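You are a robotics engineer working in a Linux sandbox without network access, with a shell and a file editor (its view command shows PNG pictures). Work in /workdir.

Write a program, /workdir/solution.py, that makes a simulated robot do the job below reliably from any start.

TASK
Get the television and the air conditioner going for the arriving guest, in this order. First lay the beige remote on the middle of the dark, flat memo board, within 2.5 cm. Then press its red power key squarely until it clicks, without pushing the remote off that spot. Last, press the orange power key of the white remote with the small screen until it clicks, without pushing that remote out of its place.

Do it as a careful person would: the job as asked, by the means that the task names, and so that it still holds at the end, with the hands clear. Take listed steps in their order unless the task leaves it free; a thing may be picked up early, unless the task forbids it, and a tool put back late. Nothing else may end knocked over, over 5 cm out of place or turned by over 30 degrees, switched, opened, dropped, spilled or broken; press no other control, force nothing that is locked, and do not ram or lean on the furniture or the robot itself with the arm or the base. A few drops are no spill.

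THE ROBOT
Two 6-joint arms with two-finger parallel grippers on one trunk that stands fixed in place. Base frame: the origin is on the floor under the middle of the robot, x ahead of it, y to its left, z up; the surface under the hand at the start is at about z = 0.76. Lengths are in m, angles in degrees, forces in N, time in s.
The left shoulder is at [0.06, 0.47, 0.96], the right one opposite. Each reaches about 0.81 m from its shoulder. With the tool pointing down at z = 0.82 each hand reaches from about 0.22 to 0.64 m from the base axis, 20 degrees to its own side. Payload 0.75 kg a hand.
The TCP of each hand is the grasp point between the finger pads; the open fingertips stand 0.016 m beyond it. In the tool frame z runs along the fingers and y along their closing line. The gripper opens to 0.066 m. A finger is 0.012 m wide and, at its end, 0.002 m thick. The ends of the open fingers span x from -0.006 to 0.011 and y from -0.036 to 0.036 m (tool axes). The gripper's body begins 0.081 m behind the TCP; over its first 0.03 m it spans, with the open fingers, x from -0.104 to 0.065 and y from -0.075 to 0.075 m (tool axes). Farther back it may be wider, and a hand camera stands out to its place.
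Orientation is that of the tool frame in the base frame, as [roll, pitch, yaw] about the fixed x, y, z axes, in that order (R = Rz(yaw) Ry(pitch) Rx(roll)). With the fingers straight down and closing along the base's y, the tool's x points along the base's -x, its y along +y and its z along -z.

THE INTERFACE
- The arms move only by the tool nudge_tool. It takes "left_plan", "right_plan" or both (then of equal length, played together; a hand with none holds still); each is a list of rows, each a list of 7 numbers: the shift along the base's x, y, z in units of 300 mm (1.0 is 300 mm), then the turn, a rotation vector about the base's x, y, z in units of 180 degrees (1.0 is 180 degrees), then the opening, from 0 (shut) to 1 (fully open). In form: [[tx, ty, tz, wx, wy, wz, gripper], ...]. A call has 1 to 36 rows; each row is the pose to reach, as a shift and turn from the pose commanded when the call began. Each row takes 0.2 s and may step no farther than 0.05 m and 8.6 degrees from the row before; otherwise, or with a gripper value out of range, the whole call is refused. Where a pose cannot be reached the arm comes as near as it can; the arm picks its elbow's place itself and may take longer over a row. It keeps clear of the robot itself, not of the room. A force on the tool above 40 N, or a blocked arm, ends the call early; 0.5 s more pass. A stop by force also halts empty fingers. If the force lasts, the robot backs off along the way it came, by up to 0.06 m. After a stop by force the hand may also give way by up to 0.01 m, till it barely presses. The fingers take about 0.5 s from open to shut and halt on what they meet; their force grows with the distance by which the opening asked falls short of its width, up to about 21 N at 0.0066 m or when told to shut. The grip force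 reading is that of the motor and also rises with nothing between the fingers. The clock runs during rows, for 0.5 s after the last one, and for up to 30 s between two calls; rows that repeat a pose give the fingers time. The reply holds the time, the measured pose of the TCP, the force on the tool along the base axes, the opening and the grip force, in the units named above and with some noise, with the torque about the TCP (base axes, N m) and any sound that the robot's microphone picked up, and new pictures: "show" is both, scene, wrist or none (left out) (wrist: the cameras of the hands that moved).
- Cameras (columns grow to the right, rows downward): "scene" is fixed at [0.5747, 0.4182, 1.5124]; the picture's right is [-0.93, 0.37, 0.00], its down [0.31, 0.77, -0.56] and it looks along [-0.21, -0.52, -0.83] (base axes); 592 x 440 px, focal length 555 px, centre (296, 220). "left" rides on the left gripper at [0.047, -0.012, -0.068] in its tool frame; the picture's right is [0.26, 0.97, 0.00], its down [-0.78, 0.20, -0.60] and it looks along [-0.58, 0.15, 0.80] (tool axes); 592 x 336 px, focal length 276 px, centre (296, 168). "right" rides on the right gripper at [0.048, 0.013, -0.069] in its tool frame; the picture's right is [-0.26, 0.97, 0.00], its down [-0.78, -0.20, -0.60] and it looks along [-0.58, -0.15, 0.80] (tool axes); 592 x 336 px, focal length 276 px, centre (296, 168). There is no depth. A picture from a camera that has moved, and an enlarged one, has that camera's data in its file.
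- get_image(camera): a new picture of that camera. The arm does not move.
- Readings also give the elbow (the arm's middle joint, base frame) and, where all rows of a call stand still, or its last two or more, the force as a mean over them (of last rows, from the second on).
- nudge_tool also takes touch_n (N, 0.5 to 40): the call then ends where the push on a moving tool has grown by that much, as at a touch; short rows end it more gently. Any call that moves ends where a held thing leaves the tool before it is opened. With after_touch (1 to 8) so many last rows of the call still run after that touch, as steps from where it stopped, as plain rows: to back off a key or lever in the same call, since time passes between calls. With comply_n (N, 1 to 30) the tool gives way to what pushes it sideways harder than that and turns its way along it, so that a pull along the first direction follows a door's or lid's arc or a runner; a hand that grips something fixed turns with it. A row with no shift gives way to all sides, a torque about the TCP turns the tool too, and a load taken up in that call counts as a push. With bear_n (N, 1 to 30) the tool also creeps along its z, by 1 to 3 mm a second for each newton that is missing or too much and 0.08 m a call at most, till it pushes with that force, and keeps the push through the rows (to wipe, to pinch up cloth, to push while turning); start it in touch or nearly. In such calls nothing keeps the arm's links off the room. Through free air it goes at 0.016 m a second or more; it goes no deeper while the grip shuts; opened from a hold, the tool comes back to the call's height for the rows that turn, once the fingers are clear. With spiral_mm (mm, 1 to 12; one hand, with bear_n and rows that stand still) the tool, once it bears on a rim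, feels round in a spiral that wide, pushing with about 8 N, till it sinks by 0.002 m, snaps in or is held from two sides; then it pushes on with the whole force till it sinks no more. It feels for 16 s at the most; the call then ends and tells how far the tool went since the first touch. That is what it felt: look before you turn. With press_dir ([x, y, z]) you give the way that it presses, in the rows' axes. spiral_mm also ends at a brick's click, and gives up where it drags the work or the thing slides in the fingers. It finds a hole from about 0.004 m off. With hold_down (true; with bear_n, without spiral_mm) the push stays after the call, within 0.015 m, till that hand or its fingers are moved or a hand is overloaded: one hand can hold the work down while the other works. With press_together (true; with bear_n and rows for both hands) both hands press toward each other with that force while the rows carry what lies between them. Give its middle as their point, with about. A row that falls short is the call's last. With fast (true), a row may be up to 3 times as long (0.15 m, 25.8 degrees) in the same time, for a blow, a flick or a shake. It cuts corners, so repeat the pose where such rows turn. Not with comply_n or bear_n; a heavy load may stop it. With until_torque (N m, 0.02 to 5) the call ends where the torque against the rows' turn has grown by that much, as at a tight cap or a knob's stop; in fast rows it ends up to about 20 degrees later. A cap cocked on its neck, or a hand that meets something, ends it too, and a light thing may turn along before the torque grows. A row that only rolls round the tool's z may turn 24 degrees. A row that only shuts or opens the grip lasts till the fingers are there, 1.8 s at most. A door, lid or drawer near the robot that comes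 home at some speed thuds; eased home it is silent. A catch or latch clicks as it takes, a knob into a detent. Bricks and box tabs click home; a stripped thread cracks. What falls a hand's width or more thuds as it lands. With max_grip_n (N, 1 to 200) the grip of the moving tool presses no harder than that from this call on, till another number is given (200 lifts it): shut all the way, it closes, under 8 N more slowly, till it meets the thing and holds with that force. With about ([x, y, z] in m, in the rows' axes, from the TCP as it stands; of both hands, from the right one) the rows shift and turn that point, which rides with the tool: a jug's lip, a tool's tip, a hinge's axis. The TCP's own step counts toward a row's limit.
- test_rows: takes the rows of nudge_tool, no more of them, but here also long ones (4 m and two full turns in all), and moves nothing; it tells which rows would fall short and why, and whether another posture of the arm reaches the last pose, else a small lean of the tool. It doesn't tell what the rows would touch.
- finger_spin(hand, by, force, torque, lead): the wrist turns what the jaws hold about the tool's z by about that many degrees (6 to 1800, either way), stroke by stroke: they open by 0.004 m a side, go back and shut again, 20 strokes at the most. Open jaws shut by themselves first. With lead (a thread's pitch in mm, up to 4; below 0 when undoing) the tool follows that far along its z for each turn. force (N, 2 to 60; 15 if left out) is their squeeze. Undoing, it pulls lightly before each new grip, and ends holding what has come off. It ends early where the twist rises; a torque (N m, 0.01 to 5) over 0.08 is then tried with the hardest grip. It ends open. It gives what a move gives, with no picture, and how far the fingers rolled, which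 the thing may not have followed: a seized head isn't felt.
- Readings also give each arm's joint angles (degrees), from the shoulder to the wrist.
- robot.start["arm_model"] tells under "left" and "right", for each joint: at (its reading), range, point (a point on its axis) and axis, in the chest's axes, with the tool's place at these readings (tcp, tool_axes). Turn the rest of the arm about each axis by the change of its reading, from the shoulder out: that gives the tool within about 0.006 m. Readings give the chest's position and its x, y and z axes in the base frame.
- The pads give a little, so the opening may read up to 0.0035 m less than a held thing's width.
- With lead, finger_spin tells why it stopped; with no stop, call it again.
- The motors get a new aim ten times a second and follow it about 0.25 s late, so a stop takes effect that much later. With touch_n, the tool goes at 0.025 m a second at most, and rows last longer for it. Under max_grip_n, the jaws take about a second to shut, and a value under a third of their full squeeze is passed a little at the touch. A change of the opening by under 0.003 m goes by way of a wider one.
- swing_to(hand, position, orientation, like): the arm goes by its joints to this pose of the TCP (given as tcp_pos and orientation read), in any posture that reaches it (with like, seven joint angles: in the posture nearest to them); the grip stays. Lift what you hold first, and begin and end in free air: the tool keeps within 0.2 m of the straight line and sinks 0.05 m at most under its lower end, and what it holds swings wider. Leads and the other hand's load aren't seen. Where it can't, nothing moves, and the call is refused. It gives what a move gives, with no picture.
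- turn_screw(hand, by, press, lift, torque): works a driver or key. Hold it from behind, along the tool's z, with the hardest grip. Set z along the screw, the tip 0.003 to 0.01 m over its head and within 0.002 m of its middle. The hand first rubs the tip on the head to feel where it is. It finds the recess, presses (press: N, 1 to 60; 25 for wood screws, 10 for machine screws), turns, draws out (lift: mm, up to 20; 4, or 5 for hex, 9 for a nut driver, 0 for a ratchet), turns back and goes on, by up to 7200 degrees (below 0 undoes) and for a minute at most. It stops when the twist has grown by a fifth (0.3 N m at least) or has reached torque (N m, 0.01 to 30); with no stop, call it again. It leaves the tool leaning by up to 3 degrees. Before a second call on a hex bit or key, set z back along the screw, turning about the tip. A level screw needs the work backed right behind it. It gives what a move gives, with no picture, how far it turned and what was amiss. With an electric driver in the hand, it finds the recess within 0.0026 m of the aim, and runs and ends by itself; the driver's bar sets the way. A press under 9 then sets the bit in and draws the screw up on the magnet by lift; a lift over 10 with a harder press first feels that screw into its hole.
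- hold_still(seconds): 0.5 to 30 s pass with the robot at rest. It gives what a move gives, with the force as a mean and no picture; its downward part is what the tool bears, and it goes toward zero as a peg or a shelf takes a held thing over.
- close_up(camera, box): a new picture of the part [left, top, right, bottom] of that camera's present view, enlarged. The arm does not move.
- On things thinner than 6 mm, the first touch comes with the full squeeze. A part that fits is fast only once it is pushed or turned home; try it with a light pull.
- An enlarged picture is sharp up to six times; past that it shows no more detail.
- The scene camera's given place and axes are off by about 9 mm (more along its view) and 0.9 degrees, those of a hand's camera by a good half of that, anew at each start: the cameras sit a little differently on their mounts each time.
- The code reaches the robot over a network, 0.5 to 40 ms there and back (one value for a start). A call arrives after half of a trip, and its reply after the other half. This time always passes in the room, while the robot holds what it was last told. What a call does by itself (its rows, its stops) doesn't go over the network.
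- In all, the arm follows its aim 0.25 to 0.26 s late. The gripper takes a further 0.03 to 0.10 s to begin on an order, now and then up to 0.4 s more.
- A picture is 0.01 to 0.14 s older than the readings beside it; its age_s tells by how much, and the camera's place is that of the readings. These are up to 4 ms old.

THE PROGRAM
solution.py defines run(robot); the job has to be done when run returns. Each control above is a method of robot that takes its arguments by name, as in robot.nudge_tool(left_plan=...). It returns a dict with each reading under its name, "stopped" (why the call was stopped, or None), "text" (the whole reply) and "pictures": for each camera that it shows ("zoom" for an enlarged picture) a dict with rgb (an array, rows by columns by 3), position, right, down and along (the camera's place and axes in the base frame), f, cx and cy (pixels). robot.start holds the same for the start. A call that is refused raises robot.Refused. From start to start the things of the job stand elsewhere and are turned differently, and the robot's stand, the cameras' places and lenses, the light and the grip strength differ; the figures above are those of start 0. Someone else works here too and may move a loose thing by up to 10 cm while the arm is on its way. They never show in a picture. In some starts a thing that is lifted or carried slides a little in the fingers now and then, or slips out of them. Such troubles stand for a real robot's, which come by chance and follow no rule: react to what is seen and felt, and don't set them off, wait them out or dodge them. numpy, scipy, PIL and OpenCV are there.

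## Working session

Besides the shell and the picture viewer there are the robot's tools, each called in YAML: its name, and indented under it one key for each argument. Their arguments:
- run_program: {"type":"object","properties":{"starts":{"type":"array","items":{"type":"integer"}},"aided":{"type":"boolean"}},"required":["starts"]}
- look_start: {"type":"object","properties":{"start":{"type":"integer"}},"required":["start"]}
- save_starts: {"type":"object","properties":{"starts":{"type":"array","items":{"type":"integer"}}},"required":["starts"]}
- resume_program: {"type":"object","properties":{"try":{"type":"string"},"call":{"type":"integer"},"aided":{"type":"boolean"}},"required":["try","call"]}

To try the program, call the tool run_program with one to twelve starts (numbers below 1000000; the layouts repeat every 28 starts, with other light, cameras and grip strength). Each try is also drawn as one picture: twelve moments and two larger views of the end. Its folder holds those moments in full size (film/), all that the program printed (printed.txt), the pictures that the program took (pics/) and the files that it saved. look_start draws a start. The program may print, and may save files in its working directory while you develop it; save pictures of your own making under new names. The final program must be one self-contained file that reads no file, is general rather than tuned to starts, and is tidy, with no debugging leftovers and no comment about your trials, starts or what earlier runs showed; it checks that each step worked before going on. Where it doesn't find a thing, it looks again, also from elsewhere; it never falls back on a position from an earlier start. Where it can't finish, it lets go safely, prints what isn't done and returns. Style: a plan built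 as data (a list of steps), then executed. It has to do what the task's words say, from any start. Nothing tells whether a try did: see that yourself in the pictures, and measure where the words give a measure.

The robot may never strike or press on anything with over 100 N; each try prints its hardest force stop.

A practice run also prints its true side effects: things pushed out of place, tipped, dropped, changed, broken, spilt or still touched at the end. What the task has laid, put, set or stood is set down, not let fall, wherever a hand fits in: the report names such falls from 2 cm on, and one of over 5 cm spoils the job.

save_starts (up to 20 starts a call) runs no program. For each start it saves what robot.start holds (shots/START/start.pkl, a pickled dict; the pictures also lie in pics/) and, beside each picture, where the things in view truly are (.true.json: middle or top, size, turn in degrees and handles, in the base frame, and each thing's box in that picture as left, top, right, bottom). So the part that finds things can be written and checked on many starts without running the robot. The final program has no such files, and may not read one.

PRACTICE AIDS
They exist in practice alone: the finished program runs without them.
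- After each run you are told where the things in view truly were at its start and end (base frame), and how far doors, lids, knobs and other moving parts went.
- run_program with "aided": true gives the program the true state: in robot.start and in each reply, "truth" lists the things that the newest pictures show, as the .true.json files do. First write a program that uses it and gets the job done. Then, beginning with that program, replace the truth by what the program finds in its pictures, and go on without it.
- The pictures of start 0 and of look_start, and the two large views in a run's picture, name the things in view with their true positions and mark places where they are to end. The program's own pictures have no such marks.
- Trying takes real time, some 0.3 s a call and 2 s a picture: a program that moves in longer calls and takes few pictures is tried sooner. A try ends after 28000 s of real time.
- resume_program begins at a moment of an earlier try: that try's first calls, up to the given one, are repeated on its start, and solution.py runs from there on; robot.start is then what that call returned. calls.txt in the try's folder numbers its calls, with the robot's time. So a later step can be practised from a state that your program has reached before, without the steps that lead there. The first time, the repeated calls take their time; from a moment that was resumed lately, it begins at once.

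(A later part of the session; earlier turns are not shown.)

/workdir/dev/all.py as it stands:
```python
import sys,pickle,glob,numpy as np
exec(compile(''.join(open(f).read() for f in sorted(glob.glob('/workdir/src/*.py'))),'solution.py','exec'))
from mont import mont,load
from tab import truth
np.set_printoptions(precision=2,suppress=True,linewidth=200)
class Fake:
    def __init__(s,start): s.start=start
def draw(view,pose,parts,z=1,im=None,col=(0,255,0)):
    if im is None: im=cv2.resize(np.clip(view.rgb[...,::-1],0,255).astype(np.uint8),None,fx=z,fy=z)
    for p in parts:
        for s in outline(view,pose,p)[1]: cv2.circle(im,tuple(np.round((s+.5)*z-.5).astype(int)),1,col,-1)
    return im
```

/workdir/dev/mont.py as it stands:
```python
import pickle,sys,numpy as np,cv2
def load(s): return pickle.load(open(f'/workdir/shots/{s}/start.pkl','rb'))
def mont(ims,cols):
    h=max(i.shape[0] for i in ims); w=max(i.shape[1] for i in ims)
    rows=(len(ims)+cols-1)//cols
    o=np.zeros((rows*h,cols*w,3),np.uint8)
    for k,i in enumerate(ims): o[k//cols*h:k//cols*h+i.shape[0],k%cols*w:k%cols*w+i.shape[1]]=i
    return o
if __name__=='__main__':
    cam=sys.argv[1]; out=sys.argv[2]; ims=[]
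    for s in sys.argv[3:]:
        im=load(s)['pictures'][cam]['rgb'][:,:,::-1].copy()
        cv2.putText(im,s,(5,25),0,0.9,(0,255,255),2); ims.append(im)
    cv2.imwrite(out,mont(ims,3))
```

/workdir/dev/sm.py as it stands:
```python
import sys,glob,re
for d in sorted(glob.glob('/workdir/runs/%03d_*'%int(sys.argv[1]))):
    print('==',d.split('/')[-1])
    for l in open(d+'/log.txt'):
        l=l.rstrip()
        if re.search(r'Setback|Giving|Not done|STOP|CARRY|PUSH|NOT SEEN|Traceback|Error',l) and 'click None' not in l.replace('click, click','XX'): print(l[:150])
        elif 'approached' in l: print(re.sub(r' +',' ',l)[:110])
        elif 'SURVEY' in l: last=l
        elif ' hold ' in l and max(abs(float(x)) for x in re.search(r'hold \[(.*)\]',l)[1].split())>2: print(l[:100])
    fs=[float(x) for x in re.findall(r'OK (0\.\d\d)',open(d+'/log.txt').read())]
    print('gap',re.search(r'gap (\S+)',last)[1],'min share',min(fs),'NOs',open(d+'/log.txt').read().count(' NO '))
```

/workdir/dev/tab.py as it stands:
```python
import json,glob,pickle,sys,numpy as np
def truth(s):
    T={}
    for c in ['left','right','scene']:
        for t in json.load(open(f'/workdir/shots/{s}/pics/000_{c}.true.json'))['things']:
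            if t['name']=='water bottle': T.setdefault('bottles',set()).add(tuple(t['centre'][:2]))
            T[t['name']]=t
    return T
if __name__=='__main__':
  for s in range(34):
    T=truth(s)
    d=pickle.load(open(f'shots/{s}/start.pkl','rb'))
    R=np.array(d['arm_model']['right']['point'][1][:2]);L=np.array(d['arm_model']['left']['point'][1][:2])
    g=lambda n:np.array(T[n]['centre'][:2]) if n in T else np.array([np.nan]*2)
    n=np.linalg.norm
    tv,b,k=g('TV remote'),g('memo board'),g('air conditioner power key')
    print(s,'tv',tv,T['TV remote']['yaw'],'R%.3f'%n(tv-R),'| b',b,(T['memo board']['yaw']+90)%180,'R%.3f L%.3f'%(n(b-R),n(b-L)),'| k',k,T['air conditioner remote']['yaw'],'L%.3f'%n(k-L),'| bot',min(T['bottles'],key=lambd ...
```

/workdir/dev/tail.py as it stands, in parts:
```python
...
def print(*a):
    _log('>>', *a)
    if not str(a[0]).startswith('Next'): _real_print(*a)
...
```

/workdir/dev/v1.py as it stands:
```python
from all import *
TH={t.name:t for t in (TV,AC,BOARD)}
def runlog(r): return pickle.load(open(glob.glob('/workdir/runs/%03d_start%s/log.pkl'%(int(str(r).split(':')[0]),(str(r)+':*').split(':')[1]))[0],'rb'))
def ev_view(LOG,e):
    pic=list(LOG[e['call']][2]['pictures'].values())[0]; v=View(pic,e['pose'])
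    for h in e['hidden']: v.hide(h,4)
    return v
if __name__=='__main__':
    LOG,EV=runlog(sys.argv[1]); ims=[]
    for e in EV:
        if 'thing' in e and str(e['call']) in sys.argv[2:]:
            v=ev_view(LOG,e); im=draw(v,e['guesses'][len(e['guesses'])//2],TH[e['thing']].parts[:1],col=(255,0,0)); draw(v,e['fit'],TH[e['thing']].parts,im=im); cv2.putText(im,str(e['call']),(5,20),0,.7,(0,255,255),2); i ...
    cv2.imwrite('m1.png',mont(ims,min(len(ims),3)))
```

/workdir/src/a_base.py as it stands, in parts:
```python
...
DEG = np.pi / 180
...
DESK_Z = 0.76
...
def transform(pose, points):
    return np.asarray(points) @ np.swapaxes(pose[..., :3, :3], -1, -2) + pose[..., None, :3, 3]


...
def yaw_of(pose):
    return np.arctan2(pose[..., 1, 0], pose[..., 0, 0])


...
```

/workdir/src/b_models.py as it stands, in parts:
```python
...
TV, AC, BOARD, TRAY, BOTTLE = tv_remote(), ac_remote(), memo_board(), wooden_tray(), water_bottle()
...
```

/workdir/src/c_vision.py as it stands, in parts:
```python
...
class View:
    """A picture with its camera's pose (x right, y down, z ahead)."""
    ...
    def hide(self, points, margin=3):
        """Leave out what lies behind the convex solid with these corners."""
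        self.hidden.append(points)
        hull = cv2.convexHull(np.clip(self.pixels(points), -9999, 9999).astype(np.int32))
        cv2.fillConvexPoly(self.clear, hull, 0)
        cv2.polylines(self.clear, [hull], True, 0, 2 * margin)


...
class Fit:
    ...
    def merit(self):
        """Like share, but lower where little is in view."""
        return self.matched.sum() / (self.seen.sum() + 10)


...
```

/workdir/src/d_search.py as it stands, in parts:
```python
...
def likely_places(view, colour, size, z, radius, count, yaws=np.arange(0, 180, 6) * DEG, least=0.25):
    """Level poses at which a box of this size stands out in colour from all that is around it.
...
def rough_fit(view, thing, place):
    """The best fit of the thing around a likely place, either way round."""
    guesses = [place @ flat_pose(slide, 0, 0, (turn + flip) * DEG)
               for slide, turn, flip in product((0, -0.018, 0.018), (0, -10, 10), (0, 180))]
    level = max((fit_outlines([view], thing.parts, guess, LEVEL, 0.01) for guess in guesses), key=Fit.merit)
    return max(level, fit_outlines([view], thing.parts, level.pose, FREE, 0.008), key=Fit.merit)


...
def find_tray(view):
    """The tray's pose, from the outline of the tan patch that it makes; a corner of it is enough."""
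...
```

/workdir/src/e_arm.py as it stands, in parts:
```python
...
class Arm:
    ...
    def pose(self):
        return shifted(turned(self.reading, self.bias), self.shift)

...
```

```bash
cd /workdir && python3 dev/sm.py 21
```

```text
== 021_start35
[22 50] CARRY 1s right cost 16 along -20 lean 30 roll 0 -> [479.2  28.4] yaw 87 lift 26 last True
[30 76] approached right beige remote slant 30 joints [ 42.5 68.9 38.5 -28.1 53.4 54. ]
[49 100]   NOT SEEN memo board
[68 130] CARRY 2s right cost 17 along -20 lean 30 roll 0 -> [479.2  28.4] yaw 77 lift 26 last True
[75 155] approached right beige remote slant 30 joints [ 42.7 68.9 38.6 -27.9 53.5 53.7]
[94 179]   NOT SEEN memo board
[113 208] CARRY 1s right cost 17 along -20 lean 30 roll 0 -> [479.2  28.4] yaw 77 lift 26 last True
[121 234] approached right beige remote slant 30 joints [ 42.6 68.3 39.5 -28.3 53.3 53.4]
[139 258]   NOT SEEN memo board
[157 286] CARRY 1s right cost 17 along -20 lean 30 roll 0 -> [479.2  28.4] yaw 77 lift 26 last True
[164 310] approached right beige remote slant 30 joints [ 42.6 68.1 40. -28.3 52.4 53.4]
[177 324]   hold [-1.5 -2.2  1.  -0.5 -0.1 -1. ] 0.0374
[183 334]   NOT SEEN memo board
[202 364] CARRY 2s right cost 17 along -20 lean 30 roll 0 -> [479.2  28.4] yaw 77 lift 26 last True
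[209 390] approached right beige remote slant 30 joints [ 42.7 68. 40.1 -27.7 52.2 52.7]
[225 412]   NOT SEEN memo board
[244 441] CARRY 2s right cost 17 along -20 lean 30 roll 0 -> [479.2  28.4] yaw 77 lift 26 last True
[251 465] approached right beige remote slant 30 joints [ 42.6 67.9 40.1 -27.3 52.1 51.8]
[294 537] approached left beige remote slant 10 joints [-39.6 55.2 56.4 -1.9 57.7 6. ]
[315 576] approached left white remote slant 10 joints [-27. 59.8 48.1 -1.1 62.3 2.5]
gap 0.5 min share 0.77 NOs 5
== 021_start36
[21 48] CARRY 5s right cost 32 along -10 lean 10 roll 0 -> [ 500. -140.] yaw -60 lift 26 last False
[29 78] approached right beige remote slant 10 joints [27.3 62.2 47. -5.6 61.8 30.3]
[62 122] CARRY 5s right cost 17 along 10 lean 30 roll 0 -> [629.8 -74.9] yaw -143 lift 26 last True
[70 152] approached right beige remote slant 30 joints [ 22.9 62.3 51.5 30.5 73. -107.3]
[82 165]   hold [-0.4  3.   0.2  0.3 -0.1  0.8] 0.0371
[112 222] approached right beige remote slant 18 joints [34.5 63. 42.9 -3.1 55.2 7.2]
[133 262] approached left white remote slant 22 joints [-39.2 65.9 38.7 -3.2 55.2 3.2]
[138 267]    HEARD/STOP click, click None
gap 2.3 min share 0.65 NOs 0
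== 021_start37
[21 50] CARRY 3s right cost 33 along -10 lean 25 roll 0 -> [ 440. -120.] yaw -20 lift 26 last False
[29 78] approached right beige remote slant 25 joints [ 40. 68.2 37.7 -19. 56. 52. ]
[40 90]   hold [-0.9 -4.3  1.1  0.1 -0.3 -1.2] 0.0376
[43 94]    HEARD/STOP None stopped in row 2 (right hand): the held thing left the tool; the commanded pose is now the measured one
[44 96] >> Setback: the right arm was stopped: stopped in row 2 (right hand): the held thing left the tool; the commanded pose is now the measured one
[51 104] CARRY 3s right cost 36 along -30 lean 25 roll 0 -> [ 440. -100.] yaw -40 lift 26 last False
[59 133] approached right beige remote slant 25 joints [ 41.5 64. 46. -20.6 52.3 56. ]
[102 187] CARRY 3s right cost 13 along 10 lean 25 roll 0 -> [536.6  -2.9] yaw -130 lift 26 last True
[110 215] approached right beige remote slant 25 joints [ 34.3 60.4 53.5 25. 73.7 -110.3]
[122 228]   hold [-0.5  3.7  0.5  0.1  0.3  1.5] 0.0373
[128 238]   hold [ 2.8  0.4  3.5 -1.2  4.7  0.1] 0.0374
[164 309] approached right beige remote slant 14 joints [46.7 60.9 46.5 -3.1 58. 8.2]
[195 369] approached left white remote slant 22 joints [-33.2 66. 38. 1.3 54.3 -4. ]
gap 5.9 min share 0.77 NOs 18
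== 021_start38
[21 50] CARRY 2s right cost 13 along -10 lean 20 roll 0 -> [477.   20.8] yaw 59 lift 26 last True
[29 77] approached right beige remote slant 20 joints [ 40.7 65.3 41.7 -15.9 60.4 42.6]
[68 145]   NOT SEEN beige remote
[70 147]   NOT SEEN beige remote
[70 147] >> Setback: the beige remote isn't where it was
[96 217]   NOT SEEN beige remote
[98 219]   NOT SEEN beige remote
[98 219] >> Setback: the beige remote isn't where it was
[127 293] approached left beige remote slant 18 joints [-38.1 67. 34.7 -12.4 65. 40.9]
[147 332] approached left white remote slant 22 joints [-35.8 66.8 36.8 2.6 56.6 -7. ]
gap 4.2 min share 0.76 NOs 4
== 021_start39
[21 50] CARRY 3s right cost 16 along 10 lean 12 roll 6 -> [530.3 -46.8] yaw -179 lift 26 last True
[30 84] approached right beige remote slant 12 joints [ 32.4 63.4 44.6 -1.1 84.3 -151.4]
[46 109]   hold [ 0.3  0.9  1.3 -4.1  0.1  0.5] 0.0374
[70 155] approached right beige remote slant 10 joints [47.2 58.4 50.2 -2. 61.6 -1.9]
[92 196] approached left white remote slant 10 joints [-38.9 58.1 51.6 3.3 59.4 9.5]
[114 238] approached left white remote slant 10 joints [-39.6 57.9 52.2 5.3 58.7 -7.3]
gap 6.9 min share 0.88 NOs 0
== 021_start40
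[21 49] CARRY 2s right cost 11 along 10 lean 20 roll 0 -> [520.1 -23.7] yaw -144 lift 26 last True
[30 82] approached right beige remote slant 20 joints [ 33.2 55.2 62.8 10.5 80.4 -149.8]
[71 156] approached right beige remote slant 10 joints [44.2 58.1 50.8 -0.3 61.3 0.1]
[75 160]    HEARD/STOP click, click None
[90 194] approached right beige remote slant 10 joints [44.3 58.7 49.9 -0.6 62. 0.2]
[111 234] approached left white remote slant 10 joints [-36.5 54.6 58.9 -0.2 54.7 8.6]
gap 1.7 min share 0.88 NOs 0
== 021_start41
[21 48] CARRY 2s right cost 27 along -10 lean 15 roll 0 -> [ 420. -100.] yaw -20 lift 26 last False
[29 75] approached right beige remote slant 15 joints [ 37.6 63.5 45.1 -11.2 59.8 40.4]
[62 118] CARRY 3s right cost 13 along 10 lean 25 roll 0 -> [519.8  15.1] yaw -140 lift 26 last True
[70 146] approached right beige remote slant 25 joints [ 35.7 63.5 47.7 19.6 84.1 -130. ]
[82 159]   hold [-0.5  3.   0.   0.1 -0.2  0.8] 0.0376
[115 222] approached right beige remote slant 14 joints [47.8 60.5 46.8 -1.9 58.5 2.7]
[135 262] approached left white remote slant 10 joints [-35.4 64.9 38.7 2.7 67.3 -3.1]
gap 3.6 min share 0.79 NOs 0
== 021_start42
[21 50] CARRY 3s right cost 23 along -10 lean 26 roll -6 -> [428.9   2.2] yaw 63 lift 26 last True
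[29 80] approached right beige remote slant 26 joints [ 34. 70.6 32.6 -18.3 62.5 40. ]
[43 94]   hold [-0.  -2.7  0.  -0.2 -0.4 -1.2] 0.0382
[73 150] approached left beige remote slant 10 joints [-45.5 60.1 47.3 1.1 61.9 0.9]
[93 190] approached left white remote slant 22 joints [-31.7 65.6 39.8 2.3 51.4 -1. ]
gap 4.8 min share 0.83 NOs 0
== 021_start43
[21 50] CARRY 2s left cost 15 along 0 lean 16 roll -12 -> [508.9 103.2] yaw 61 lift 26 last True
[30 79] approached left beige remote slant 16 joints [-58.7 65. 41.8 4.8 55.1 -61.9]
[73 151] approached left beige remote slant 10 joints [-35.8 60.9 45.5 4.1 60. -8.4]
[92 190] approached left white remote slant 10 joints [-28.5 41.2 83.3 2.4 43.4 -0.5]
gap 4.5 min share 0.94 NOs 0
== 021_start45
[21 50] CARRY 4s right cost 10 along -0 lean 5 roll 0 -> [427.7 -50. ] yaw -138 lift 26 last True
[30 84] approached right beige remote slant 5 joints [ 30.8 59.3 52.4 1. 71.6 -151. ]
[79 165] approached right beige remote slant 10 joints [51.8 45.8 74.5 -5.3 48. 8.4]
[100 206] approached left white remote slant 34 joints [-36.3 68.1 38.1 -9.4 40.8 10.7]
gap 3.1 min share 0.85 NOs 0
```

```bash
cd /workdir/dev && grep -h "NO \|fit memo" ../runs/021_start35/log.txt | cut -c1-80; grep -h " NO " ../runs/021_start38/log.txt; grep -h " NO " ../runs/021_start37/log.txt | cut -c1-60 | uniq -c;  python3 v1.py 21:35 49 94 && cp m1.png m2.png && python3 v1.py 21:38 68 70 96 && python3 -c "
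import cv2,numpy as np
a=cv2.imread('m2.png');b=cv2.imread('m1.png');w=max(a.shape[1],b.shape[1])
p=lambda i:np.pad(i,((0,0),(0,w-i.shape[1]),(0,0)))
cv2.imwrite('m1.png',np.vstack([p(a),p(b)]))"
```

```text
[4 10]     fit memo board OK 0.99/141
[7 10]     fit memo board OK 0.99/141
[11 29]     fit memo board OK 0.97/117
[17 42]     fit memo board OK 0.91/110
[22 50]     fit memo board OK 0.99/141
[49 100]     fit memo board NO 0.60/30
[68 130]     fit memo board OK 0.99/141
[94 179]     fit memo board NO 0.37/35
[113 208]     fit memo board OK 1.00/141
[139 258]     fit memo board NO 0.41/34
[157 286]     fit memo board OK 0.99/141
[183 334]     fit memo board NO 0.59/32
[202 364]     fit memo board OK 0.99/141
[225 412]     fit memo board NO 0.44/32
[244 441]     fit memo board OK 1.00/141
[268 487]     fit memo board OK 0.94/34
[286 511]     fit memo board OK 0.99/128
[308 553]     fit memo board OK 1.00/128
[327 590]     fit memo board OK 0.98/128
[68 145]     fit beige remote NO 0.52/272
[70 147]     fit beige remote NO 0.57/279
[96 217]     fit beige remote NO 0.55/255
[98 219]     fit beige remote NO 0.54/296
      1 [143 261]     fit beige remote NO 0.28/301
      1 [144 261]     fit beige remote NO 0.37/469
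      1 [145 261]     fit beige remote NO 0.28/407
      1 [148 271]     fit beige remote NO 0.31/405
      1 [149 271]     fit beige remote NO 0.11/326
      1 [150 271]     fit beige remote NO 0.12/224
      1 [174 324]     fit beige remote NO 0.25/301
      1 [175 324]     fit beige remote NO 0.38/469
      1 [176 324]     fit beige remote NO 0.12/316
      1 [179 335]     fit beige remote NO 0.15/300
      1 [180 335]     fit beige remote NO 0.17/438
      1 [181 335]     fit beige remote NO 0.19/336
      1 [205 384]     fit beige remote NO 0.36/463
      1 [206 384]     fit beige remote NO 0.27/300
      1 [207 384]     fit beige remote NO 0.28/406
      1 [210 395]     fit beige remote NO 0.23/410
      1 [211 395]     fit beige remote NO 0.11/183
      1 [212 395]     fit beige remote NO 0.07/309
```

View /workdir/dev/m1.png

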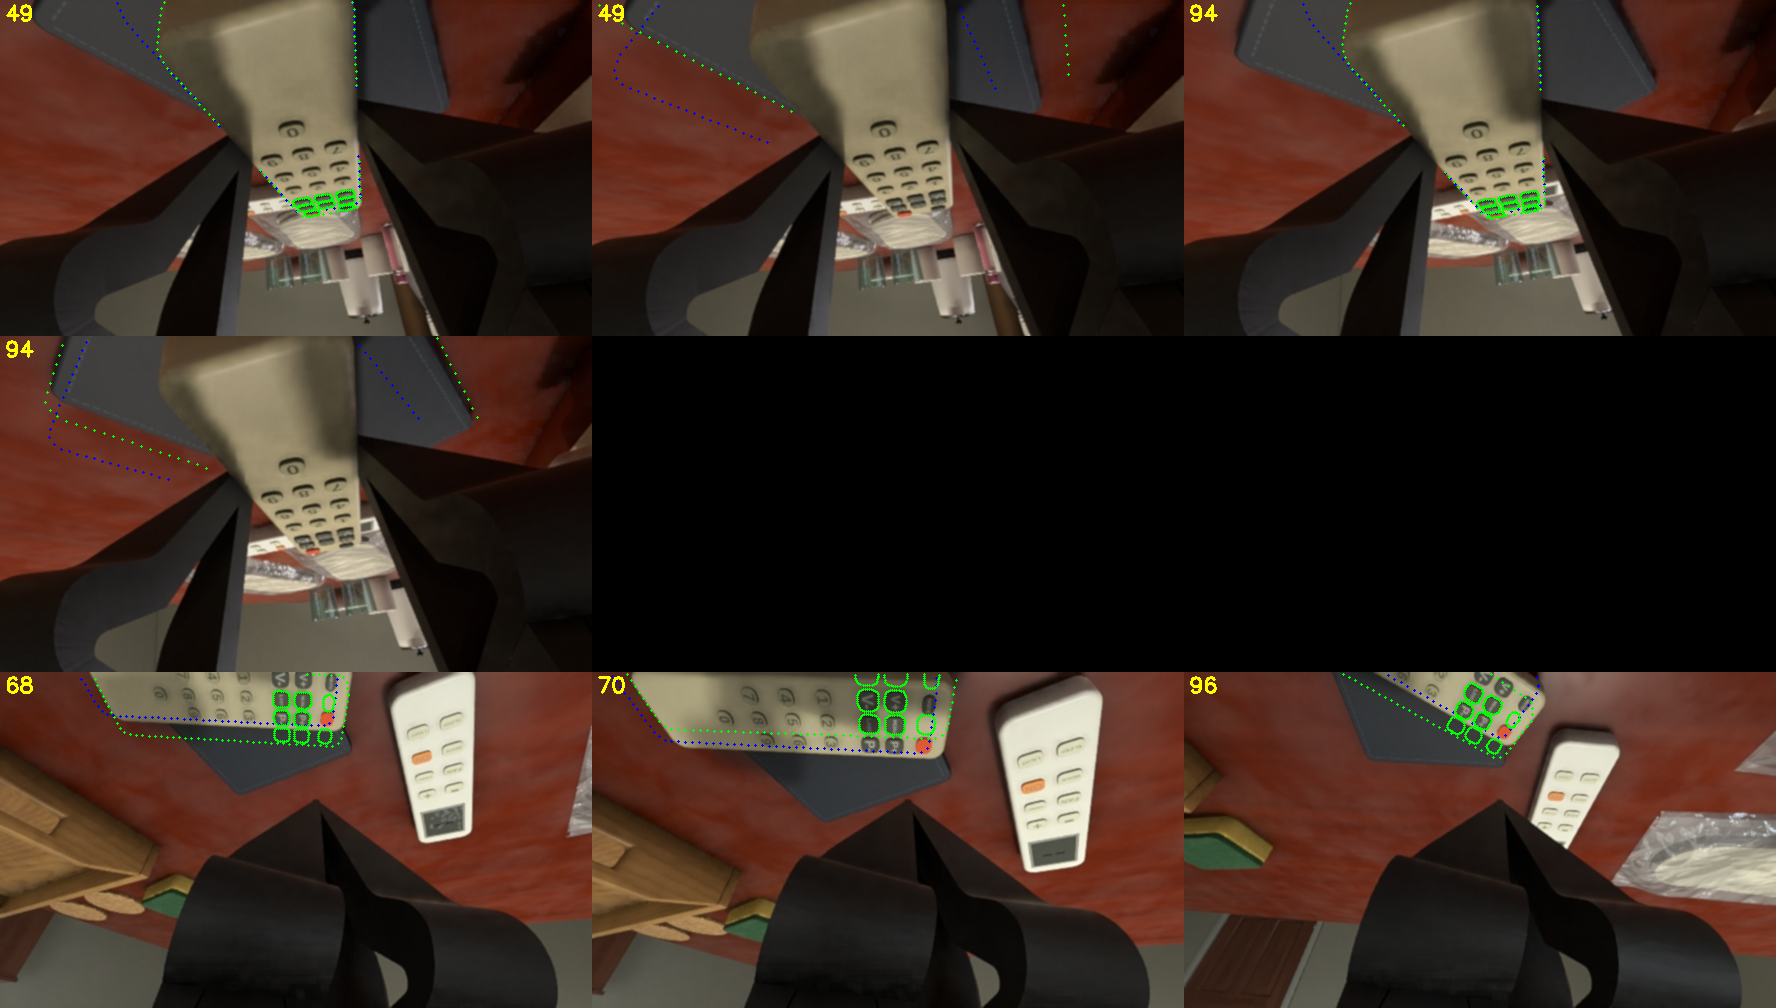

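```bash
cd /workdir && cat src/c_vision.py && sed -n 1,143p src/d_search.py
```

```text
# ---------------------------------------------------------------- pictures and outline fitting

class View:
    """A picture with its camera's pose (x right, y down, z ahead)."""

    def __init__(self, picture, pose=None):
        self.rgb = cv2.GaussianBlur(picture["rgb"].astype(np.float32), (0, 0), 0.7)
        self.pose = camera_pose(picture) if pose is None else pose
        self.f = picture["f"]
        self.centre = np.array([picture["cx"], picture["cy"]]) - 0.5
        self.clear = np.zeros(self.rgb.shape[:2], np.uint8)
        self.clear[2:-2, 2:-2] = 1
        self.hidden = []

    def pixels(self, points):
        local = (points - self.pose[:3, 3]) @ self.pose[:3, :3]
        return self.centre + self.f * local[..., :2] / np.maximum(local[..., 2:], 0.005)

    def on_level(self, pixels, z):
        """Where the rays through these pixels meet the height z."""
        flat = (np.asarray(pixels, float) - self.centre) / self.f
        rays = flat @ self.pose[:3, :2].T + self.pose[:3, 2]
        return self.pose[:3, 3] + rays * (z - self.pose[2, 3]) / rays[..., 2:]

    def sample(self, pixels, image=None):
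        pixels = np.clip(pixels, -9, 9999).astype(np.float32)
        return cv2.remap(self.rgb if image is None else image, pixels, None, cv2.INTER_LINEAR)

    def colours(self, points):
        return self.sample(self.pixels(points)[None])[0]

    def shows(self, points):
        return self.sample(self.pixels(points)[None], self.clear)[0] > 0

    def hide(self, points, margin=3):
        """Leave out what lies behind the convex solid with these corners."""
        self.hidden.append(points)
        hull = cv2.convexHull(np.clip(self.pixels(points), -9999, 9999).astype(np.int32))
        cv2.fillConvexPoly(self.clear, hull, 0)
        cv2.polylines(self.clear, [hull], True, 0, 2 * margin)


def camera_pose(picture):
    pose = make_pose(picture["position"])
    axes = np.array([picture["right"], picture["down"], picture["along"]]).T
    pose[:3, :3] = Rotation.from_matrix(axes).as_matrix()
    return pose


def outline(view, pose, part):
    """Evenly spread points of a part's outline that are in view: own coordinates, pixels, normals."""
    pixels = view.pixels(transform(pose, part.points))
    start = cv2.convexHull(pixels.astype(np.float32), returnPoints=False)[:, 0]
    end = np.roll(start, -1)
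    sides = pixels[end] - pixels[start]
    lengths = np.linalg.norm(sides, axis=1) + 1e-9
    reached = np.cumsum(lengths)
    marks = np.arange(0, reached[-1], np.clip(np.sqrt(reached[-1]) / 4, 2, 10))
    side = np.searchsorted(reached, marks)
    share = 1 - (reached[side] - marks)[:, None] / lengths[side, None]
    depth = (transform(pose, part.points) - view.pose[:3, 3]) @ view.pose[:3, 2]
    near, far = np.maximum(depth[start[side], None], 0.005), np.maximum(depth[end[side], None], 0.005)
    weight = share * near / (share * near + (1 - share) * far)
    points = (1 - weight) * part.points[start[side]] + weight * part.points[end[side]]
    spots = pixels[start[side]] + share * sides[side]
    normals = sides[side, ::-1] * [1, -1] / lengths[side, None]
    seen = (view.sample(spots[None], view.clear)[0] > 0) & (points[:, 2] > part.cut_z)
    return points[seen], spots[seen], normals[seen]


def edge_offsets(view, spots, normals, steps, reach):
    """How far along each normal the fitting colour step lies, in pixels; nan where there is none."""
    along = np.arange(-reach - 1.5, reach + 1.6, 0.5)
    rays = spots[:, None] + along[:, None] * normals[:, None]
    aside = normals[:, None, ::-1] * [1, -1]
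    colours = sum(view.sample(rays + k * aside) for k in (-1, 0, 1)) / 3
    strength = ((colours[:, :-4] - colours[:, 4:]) @ np.array(steps).T).max(-1)
    strength *= view.sample(rays[:, 2:-2], view.clear)
    before, here, after = strength[:, :-2], strength[:, 1:-1], strength[:, 2:]
    along = along[3:-3]
    merit = np.where((here > before) & (here >= after) & (here > 6),
                     np.sqrt(np.abs(here)) * np.exp(-0.7 * (along / reach) ** 2), 0)
    best = np.arange(len(spots)), merit.argmax(1)
    bend = np.minimum(before[best] - 2 * here[best] + after[best], -1e-6)
    offsets = along[best[1]] + 0.25 * (before[best] - after[best]) / bend
    return np.where(merit[best] > 0, offsets, np.nan)


def match_edges(views, pose, parts, reach):
    """Per view: outline points, their normals, the edges found for them and their parts' numbers."""
    matches = []
    for view in views:
        found = [(np.zeros((0, 3)), np.zeros((0, 2)), np.zeros((0, 2)), np.zeros(0, int))]
        for number, part in enumerate(parts):
            points, spots, normals = outline(view, pose, part)
            if len(points):
                offsets = edge_offsets(view, spots, normals, part.steps, reach(view))
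                found.append((points, normals, spots + offsets[:, None] * normals, np.full(len(points), number)))
        matches.append([np.concatenate(column) for column in zip(*found)])
    return matches


def edge_errors(views, pose, matches):
    return np.concatenate([((view.pixels(transform(pose, points)) - edges) * normals).sum(1)
                           for view, (points, normals, edges, _) in zip(views, matches)])


@dataclass
class Fit:
    pose: np.ndarray
    seen: np.ndarray
    matched: np.ndarray

    def share(self):
        """The share of the visible outline that lies on an edge of the picture."""
        return self.matched.sum() / max(self.seen.sum(), 1)

    def merit(self):
        """Like share, but lower where little is in view."""
        return self.matched.sum() / (self.seen.sum() + 10)


def fit_outlines(views, parts, guess, spread, doubt):
    """The pose near guess at which the parts' outlines lie on the pictures' edges.

    spread: how freely each of the six coordinates may leave guess; doubt: how far off it may be.
    """
    pose, spread = guess, np.asarray(spread)
    distance = np.linalg.norm(point_of(guess, parts[0].points.mean(0)) - views[0].pose[:3, 3])
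    for shrink in (1, 1, 0.7, 0.5, 0.35, 0.25, 0.15, 0.1, 0, 0):
        def reach(view):
            return np.ceil(np.clip(shrink * doubt * view.f / distance, 2, 40))
        matches = match_edges(views, pose, parts, reach)
        slack = np.concatenate([np.full(len(match[0]), 0.3 * reach(view)) for view, match in zip(views, matches)])
        for _ in range(3):
            errors = edge_errors(views, pose, matches)
            slopes = np.array([edge_errors(views, adjusted(pose, step), matches) - errors
                               for step in np.eye(6) * 1e-5]).T / 1e-5
            good = np.isfinite(errors)
            weights = 0.3 / (slack[good] ** 2 + errors[good] ** 2)
            normal = slopes[good].T * weights @ slopes[good] + np.diag(spread ** -2.0)
            pull = slopes[good].T @ (weights * errors[good]) + difference(pose, guess) / spread ** 2
            pose = adjusted(pose, -np.linalg.solve(normal, pull))
    numbers = np.concatenate([match[3] for match in matches])
    limits = np.concatenate([np.full(len(match[0]), max(1.0, 0.0004 * view.f / distance))
                             for view, match in zip(views, matches)])
    close = np.abs(np.nan_to_num(edge_errors(views, pose, matches), nan=99)) < limits
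    return Fit(pose, np.bincount(numbers, minlength=len(parts)), np.bincount(numbers[close], minlength=len(parts)))


# ---------------------------------------------------------------- searching a picture for things

# How freely a fit may shift along x, y, z and turn about them.
FREE = (0.02, 0.02, 0.02, 0.06, 0.06, 0.1)
LEVEL = (0.02, 0.02, 0.002, 0.005, 0.005, 0.1)


def redness(rgb):
    return (rgb[..., 0] - rgb[..., 1]) / (rgb[..., 0] + rgb[..., 1] + 8)


def paleness(rgb):
    return np.log(rgb[..., 1] + 10) - 3 * np.clip(redness(rgb), 0.08, 0.4)


def slateness(rgb):
    return -3 * np.clip(redness(rgb), 0.02, 0.3) - np.clip((rgb[..., 1] - 120) / 80, 0, 0.5)


def hue(rgb):
    """0 for red, 1 for yellow; glare and shade leave it as it is."""
    return (rgb[..., 1] - rgb[..., 2]) / np.maximum(rgb[..., 0] - rgb[..., 2], 1)


def tanness(rgb):
    strong = np.clip(((rgb[..., 0] - rgb[..., 2]) / (rgb[..., 0] + rgb[..., 2] + 8) - 0.15) / 0.08, 0, 1)
    return strong * np.clip(2 - np.abs(hue(rgb) - 0.52) / 0.09, 0, 1)


def is_mahogany(rgb):
    return (rgb[..., 0] - rgb[..., 2] > 0.12 * rgb[..., 0] + 5) & (hue(rgb) < 0.4)


def likely_places(view, colour, size, z, radius, count, yaws=np.arange(0, 180, 6) * DEG, least=0.25):
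    """Level poses at which a box of this size stands out in colour from all that is around it.

    They lie within radius of the desk's middle, and at least the given share of the box is in view.
    """
    length, width, height = size
    cell = max(width / 40, 0.002)
    rim = 0.007 + height / 4
    axis = np.arange(-radius - length / 2 - rim, radius + length / 2 + rim, cell)
    cells = np.stack(np.meshgrid(axis, axis, [0.0]), -1)[:, :, 0]
    feature = colour(view.rgb)
    found = []
    for yaw in yaws:
        points = transform(flat_pose(*DESK_MIDDLE[:2], z, yaw), cells)
        foot, top = (view.pixels(points + share * height * UP) for share in (0.2, 0.9))
        known = np.float32(view.sample(foot, view.clear) * view.sample(top, view.clear))
        value = np.minimum(view.sample(foot, feature), view.sample(top, feature)) * known

        def mean(long, wide):
            window = (int(long / cell) | 1, int(wide / cell) | 1)
            share = cv2.blur(known, window)
            return np.where(share > least, cv2.blur(value, window) / np.maximum(share, 1e-3), np.nan)

        ends, flanks = mean(0.008, 0.8 * width), mean(0.9 * length, 0.008)
        around = [np.roll(strip, sign * round((span / 2 + rim) / cell), across)
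                  for strip, span, across in ((ends, length, 1), (flanks, width, 0)) for sign in (1, -1)]
        known_sides = np.isfinite(around).sum(0)
        usual = np.nansum(around, 0) / np.maximum(known_sides, 1)
        score = mean(0.95 * length, 0.9 * width) - (np.fmax.reduce(around) + usual) / 2
        near = np.linalg.norm(points[..., :2] - DESK_MIDDLE[:2], axis=-1) < radius
        score = np.where(near & (known_sides >= 2) & np.isfinite(score), score, 0).astype(np.float32)
        peaks = (score == cv2.dilate(score, np.ones((9, 9)))) & (score > 0.1)
        found += [(s, *p[:2], yaw) for s, p in zip(score[peaks], points[peaks])]
    places = []
    for _, x, y, yaw in sorted(found, reverse=True):
        pose = flat_pose(x, y, z, yaw)
        if len(places) < count and all(gap_between(pose, other) > 0.8 * width for other in places):
            places.append(pose)
    return places


def rough_fit(view, thing, place):
    """The best fit of the thing around a likely place, either way round."""
    guesses = [place @ flat_pose(slide, 0, 0, (turn + flip) * DEG)
               for slide, turn, flip in product((0, -0.018, 0.018), (0, -10, 10), (0, 180))]
    level = max((fit_outlines([view], thing.parts, guess, LEVEL, 0.01) for guess in guesses), key=Fit.merit)
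    return max(level, fit_outlines([view], thing.parts, level.pose, FREE, 0.008), key=Fit.merit)


def best_fit(view, thing, guesses, doubt=0.008, least=20):
    """The pose near one of the guesses at which the thing is surely seen, or None.

    Where little of it is in view, its height and tilt are taken largely on trust.
    """
    in_view = sum(len(outline(view, guesses[0], part)[0]) for part in thing.parts)
    fits = [fit_outlines([view], thing.parts, guess, FREE if in_view > 75 else LEVEL, doubt) for guess in guesses]
    fits = [fit for fit in fits if fit.seen.sum() >= least and fit.share() > 0.6 and fit.pose[2, 2] > 0.9
            and key_looks_right(view, thing, fit.pose)]
    return max(fits, key=Fit.merit).pose if fits else None


def key_looks_right(view, thing, pose):
    """False if the power key's place is in view and shows no red or orange."""
    if thing.key is None:
        return True
    spots = transform(pose, thing.key + 0.002 * np.array([(0, 0, 0), (1, 0, 0), (-1, 0, 0), (0, 1, 0), (0, -1, 0)]))
    return not view.shows(spots).all() or np.median(hue(view.colours(spots))) < 0.6


def enlarge(robot, camera, view, points):
    """A close-up of the part of the view that holds these points."""
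    pixels, size = view.pixels(points), np.array(view.clear.shape[::-1])
    half = size * np.clip((np.ptp(pixels, axis=0) / size).max() * 0.65, 0.09, 0.5)
    middle = np.clip((pixels.min(0) + pixels.max(0)) / 2, half, size - half)
    box = np.r_[middle - half, middle + half].round().astype(int).tolist()
    closer = View(robot.close_up(camera=camera, box=box)["pictures"]["zoom"], view.pose)
    for solid in view.hidden:
        closer.hide(solid, 6)
    return closer


@dataclass
class Sighting:
    view: View
    pose: np.ndarray


def find_thing(robot, camera, view, thing):
    """Search the whole desk for a thing and confirm it in a close-up; None if it isn't in view."""
    colour = slateness if thing is BOARD else paleness
    fits = [rough_fit(view, thing, place)
            for place in likely_places(view, colour, thing.size, DESK_Z, 0.36, 6)]
    for fit in sorted(fits, key=Fit.merit, reverse=True)[:3]:
        closer = enlarge(robot, camera, view, transform(fit.pose, thing.parts[0].points))
        guesses = [fit.pose @ flat_pose(slide, 0, 0, flip)
                   for slide, flip in product((0, -0.01, 0.01, -0.02, 0.02), (0, np.pi))]
        pose = best_fit(closer, thing, guesses, 0.005, thing.telling)
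        if pose is not None:
            return Sighting(closer, pose)
    return None


def put_on_level(sighting, thing, z):
    """The level pose at height z that the camera sees in the same direction."""
    view, pose = sighting.view, sighting.pose
    top = view.on_level(view.pixels(point_of(pose, thing.size[2] * UP)), z + thing.size[2])
    return flat_pose(top[0], top[1], z, yaw_of(pose))
```

```bash
cd /workdir/dev && sed -n '/^\[14[0-9] /p;/^\[15[0-8] /p' ../runs/021_start37/log.txt | cut -c1-170 | head -30; grep -h "anchor" ../runs/021_start35/log.txt | grep "^\[268"; python3 - <<'E'
from v1 import *
LOG,EV=runlog('21:37')
ims=[]
for c in (142,143,147):
    print(LOG[c][0],LOG[c][1]); 
    ims.append(cv2.resize(cv2.cvtColor(list(LOG[c][2]['pictures'].values())[0]['rgb'],cv2.COLOR_RGB2BGR),(592,440)))
cv2.imwrite('m1.png',np.hstack(ims))
E
```

```text
[140 256]   glide err [ 1.1 -0.4  2.3  0.3 -0.3 -0.2] F [16.7 16.8 -4.2]
[141 261]   travel right err [-2.9 -2.9 10.7 -0.5 -2.3 -1.5] F [7.9 2.3 7.5]
[143 261]     fit beige remote NO 0.28/301
[144 261]     fit beige remote NO 0.37/469
[145 261]     fit beige remote NO 0.28/407
[146 271]   travel right err [  1.9   3.3 -20.2  -2.1   1.6  -0.1] F [-3.4 -3.8 -0.2]
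[148 271]     fit beige remote NO 0.31/405
[149 271]     fit beige remote NO 0.11/326
[150 271]     fit beige remote NO 0.12/224
[151 279]   travel right err [-0.1 -1.1 -3.6 -0.2  0.   0.1] F [-5.2 -8.9 -3.8]
[153 279]     fit beige remote OK 0.93/343
[154 289]   travel right err [-6.6  1.9  3.6  0.6 -2.6  0.2] F [ 8.1 -1.2  6.8]
[155 289]     fit white remote OK 1.00/645
[156 289]     fit memo board OK 0.94/120
[156 289] SURVEY 23s  beige [539.7   2.  768. ] -130 (err [9.7 3. ]) memo  [536.6  -2.9 760. ] 0 (err [4.6 1.1]) white [573.6 125.3 760. ] 158 (err [5.6 0.3]) gap 5.8 2
[156 289] >> Next: press the red power key of the beige remote
[157 299]   jaws right 0 0.0001
[268 487]   anchor right [-8.2 -0.6 -7.  -0.   0.1  0.6] shift [ 17.5 -23.9   6.8] bias [ 2.9  0.9 -0.4]
get_image {'camera': 'scene'}
close_up {'camera': 'scene', 'box': [0, 267, 232, 440]}
get_image {'camera': 'right'}
```

View /workdir/dev/m1.png

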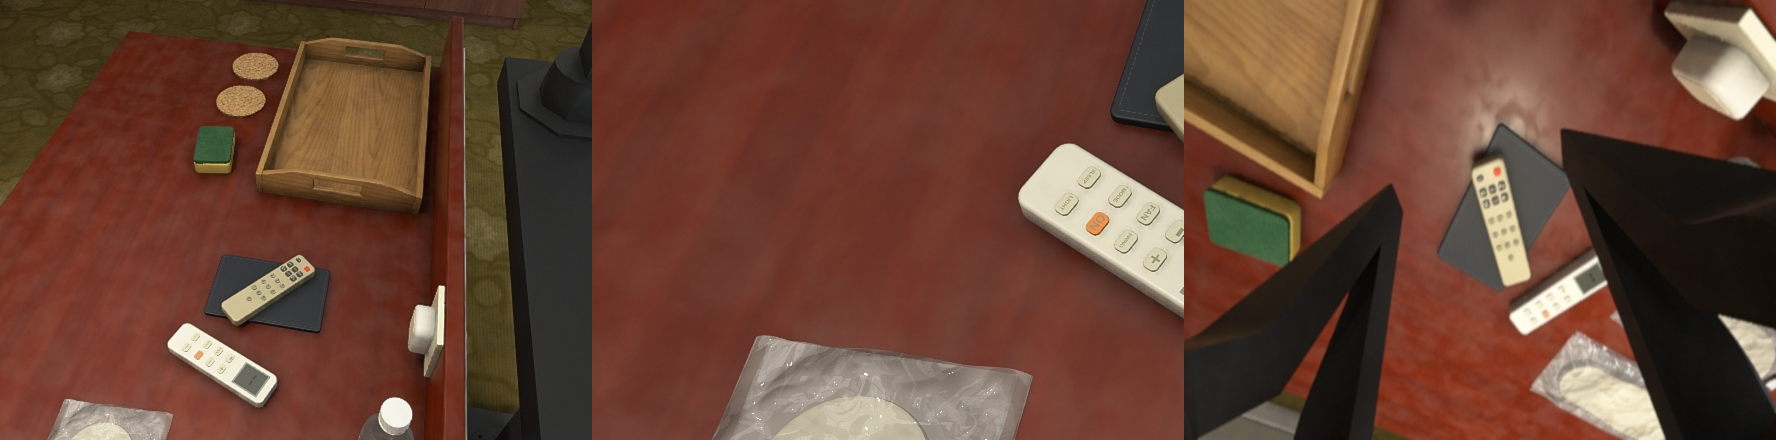

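```bash
cd /workdir/dev && cat all.py | head -40; cat s4.py; python3 - <<'E'
from v1 import *
np.set_printoptions(precision=3,suppress=True)
LOG,EV=runlog('21:37')
sc=[e for e in EV if 'scene' in e][0]['scene']
v=View(LOG[142][2]['pictures']['scene'],sc)
tray=find_tray(v); print('tray',None if tray is None else (tray[:2,3],yaw_of(tray)/DEG))
if tray is not None: v.hide(transform(tray,TRAY.parts[0].points))
for p in likely_places(v,paleness,TV.size,DESK_Z,0.36,10):
    f=rough_fit(v,TV,p); print(p[:2,3],round(yaw_of(p)/DEG),'->',f.pose[:3,3],round(yaw_of(f.pose)/DEG),round(f.merit(),2),f.seen.sum())
E
```

```text
import sys,pickle,glob,numpy as np
exec(compile(''.join(open(f).read() for f in sorted(glob.glob('/workdir/src/*.py'))),'solution.py','exec'))
from mont import mont,load
from tab import truth
np.set_printoptions(precision=2,suppress=True,linewidth=200)
class Fake:
    def __init__(s,start): s.start=start
def draw(view,pose,parts,z=1,im=None,col=(0,255,0)):
    if im is None: im=cv2.resize(np.clip(view.rgb[...,::-1],0,255).astype(np.uint8),None,fx=z,fy=z)
    for p in parts:
        for s in outline(view,pose,p)[1]: cv2.circle(im,tuple(np.round((s+.5)*z-.5).astype(int)),1,col,-1)
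    return im
from all import *
for s in eval(sys.argv[1]):
    T=truth(s); pic=load(s)['pictures']['scene']; v=View(pic); o=''; off=None
    for th,n,d in ((BOARD,'memo board',90),(TV,'TV remote',-90),(AC,'air conditioner remote',90)):
        p0=flat_pose(*T[n]['centre'][:2],.76,(T[n]['yaw']+d)*DEG)
        fits=sorted([rough_fit(v,th,p) for p in likely_places(v,slateness if th is BOARD else paleness,th.size,DESK_Z,.36,6)],key=Fit.merit,reverse=True)
        res='MISS'
        for k,f in enumerate(fits):
            p=put_on_level(Sighting(v,f.pose),th,.76); e=p[:2,3]-p0[:2,3]-(0 if off is None else off); a=wrapped(2*(yaw_of(p)-yaw_of(p0)))/2/DEG
            if np.linalg.norm(e)<(.05 if off is None else .012) and abs(a)<8:
                res='#%d %.2f/%d e%.0f a%.0f'%(k,f.share(),f.seen.sum(),np.linalg.norm(e)*1e3,a)
                if th is BOARD:
                    v.pose[2,3]-=f.pose[2,3]-.76; off=f.pose[:2,3]-p0[:2,3]
                else: v.hide(transform(f.pose,th.parts[0].points))
                break
        if th is BOARD:
            F=find_tray(v)
            nl=T['night light']['centre']; o+=' tray %s'%('NONE' if F is None else '%.0f %.0f %.0f'%(*((F[:2,3]-off-(nl[0]+.145,nl[1]-.475))*1e3),yaw_of(F)/DEG%180))
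            if F is not None: v.hide(transform(F,TRAY.parts[0].points))
        o+=' | '+res
    print(s,o)
tray (array([ 0.461, -0.41 ]), np.float64(89.62622848647862))
[0.317 0.202] 114 -> [0.329 0.205 0.76 ] 100 0.29 25
[0.359 0.202] 66 -> [0.372 0.203 0.76 ] 56 0.36 26
[0.574 0.124] 156 -> [0.569 0.132 0.782] -22 0.46 163
[0.3   0.018] 84 -> [0.297 0.01  0.747] 89 0.35 155
[0.731 0.283] 90 -> [0.734 0.284 0.76 ] 93 0.47 24
[0.684 0.227] 174 -> [0.674 0.234 0.778] 4 0.39 157
[ 0.539 -0.008] 48 -> [ 0.536 -0.005  0.76 ] -131 0.84 146
[0.293 0.178] 162 -> [0.284 0.171 0.76 ] 164 0.25 42
[0.613 0.265] 120 -> [0.606 0.287 0.761] -53 0.45 37
[0.748 0.253] 42 -> [0.761 0.265 0.76 ] -140 0.33 140
```

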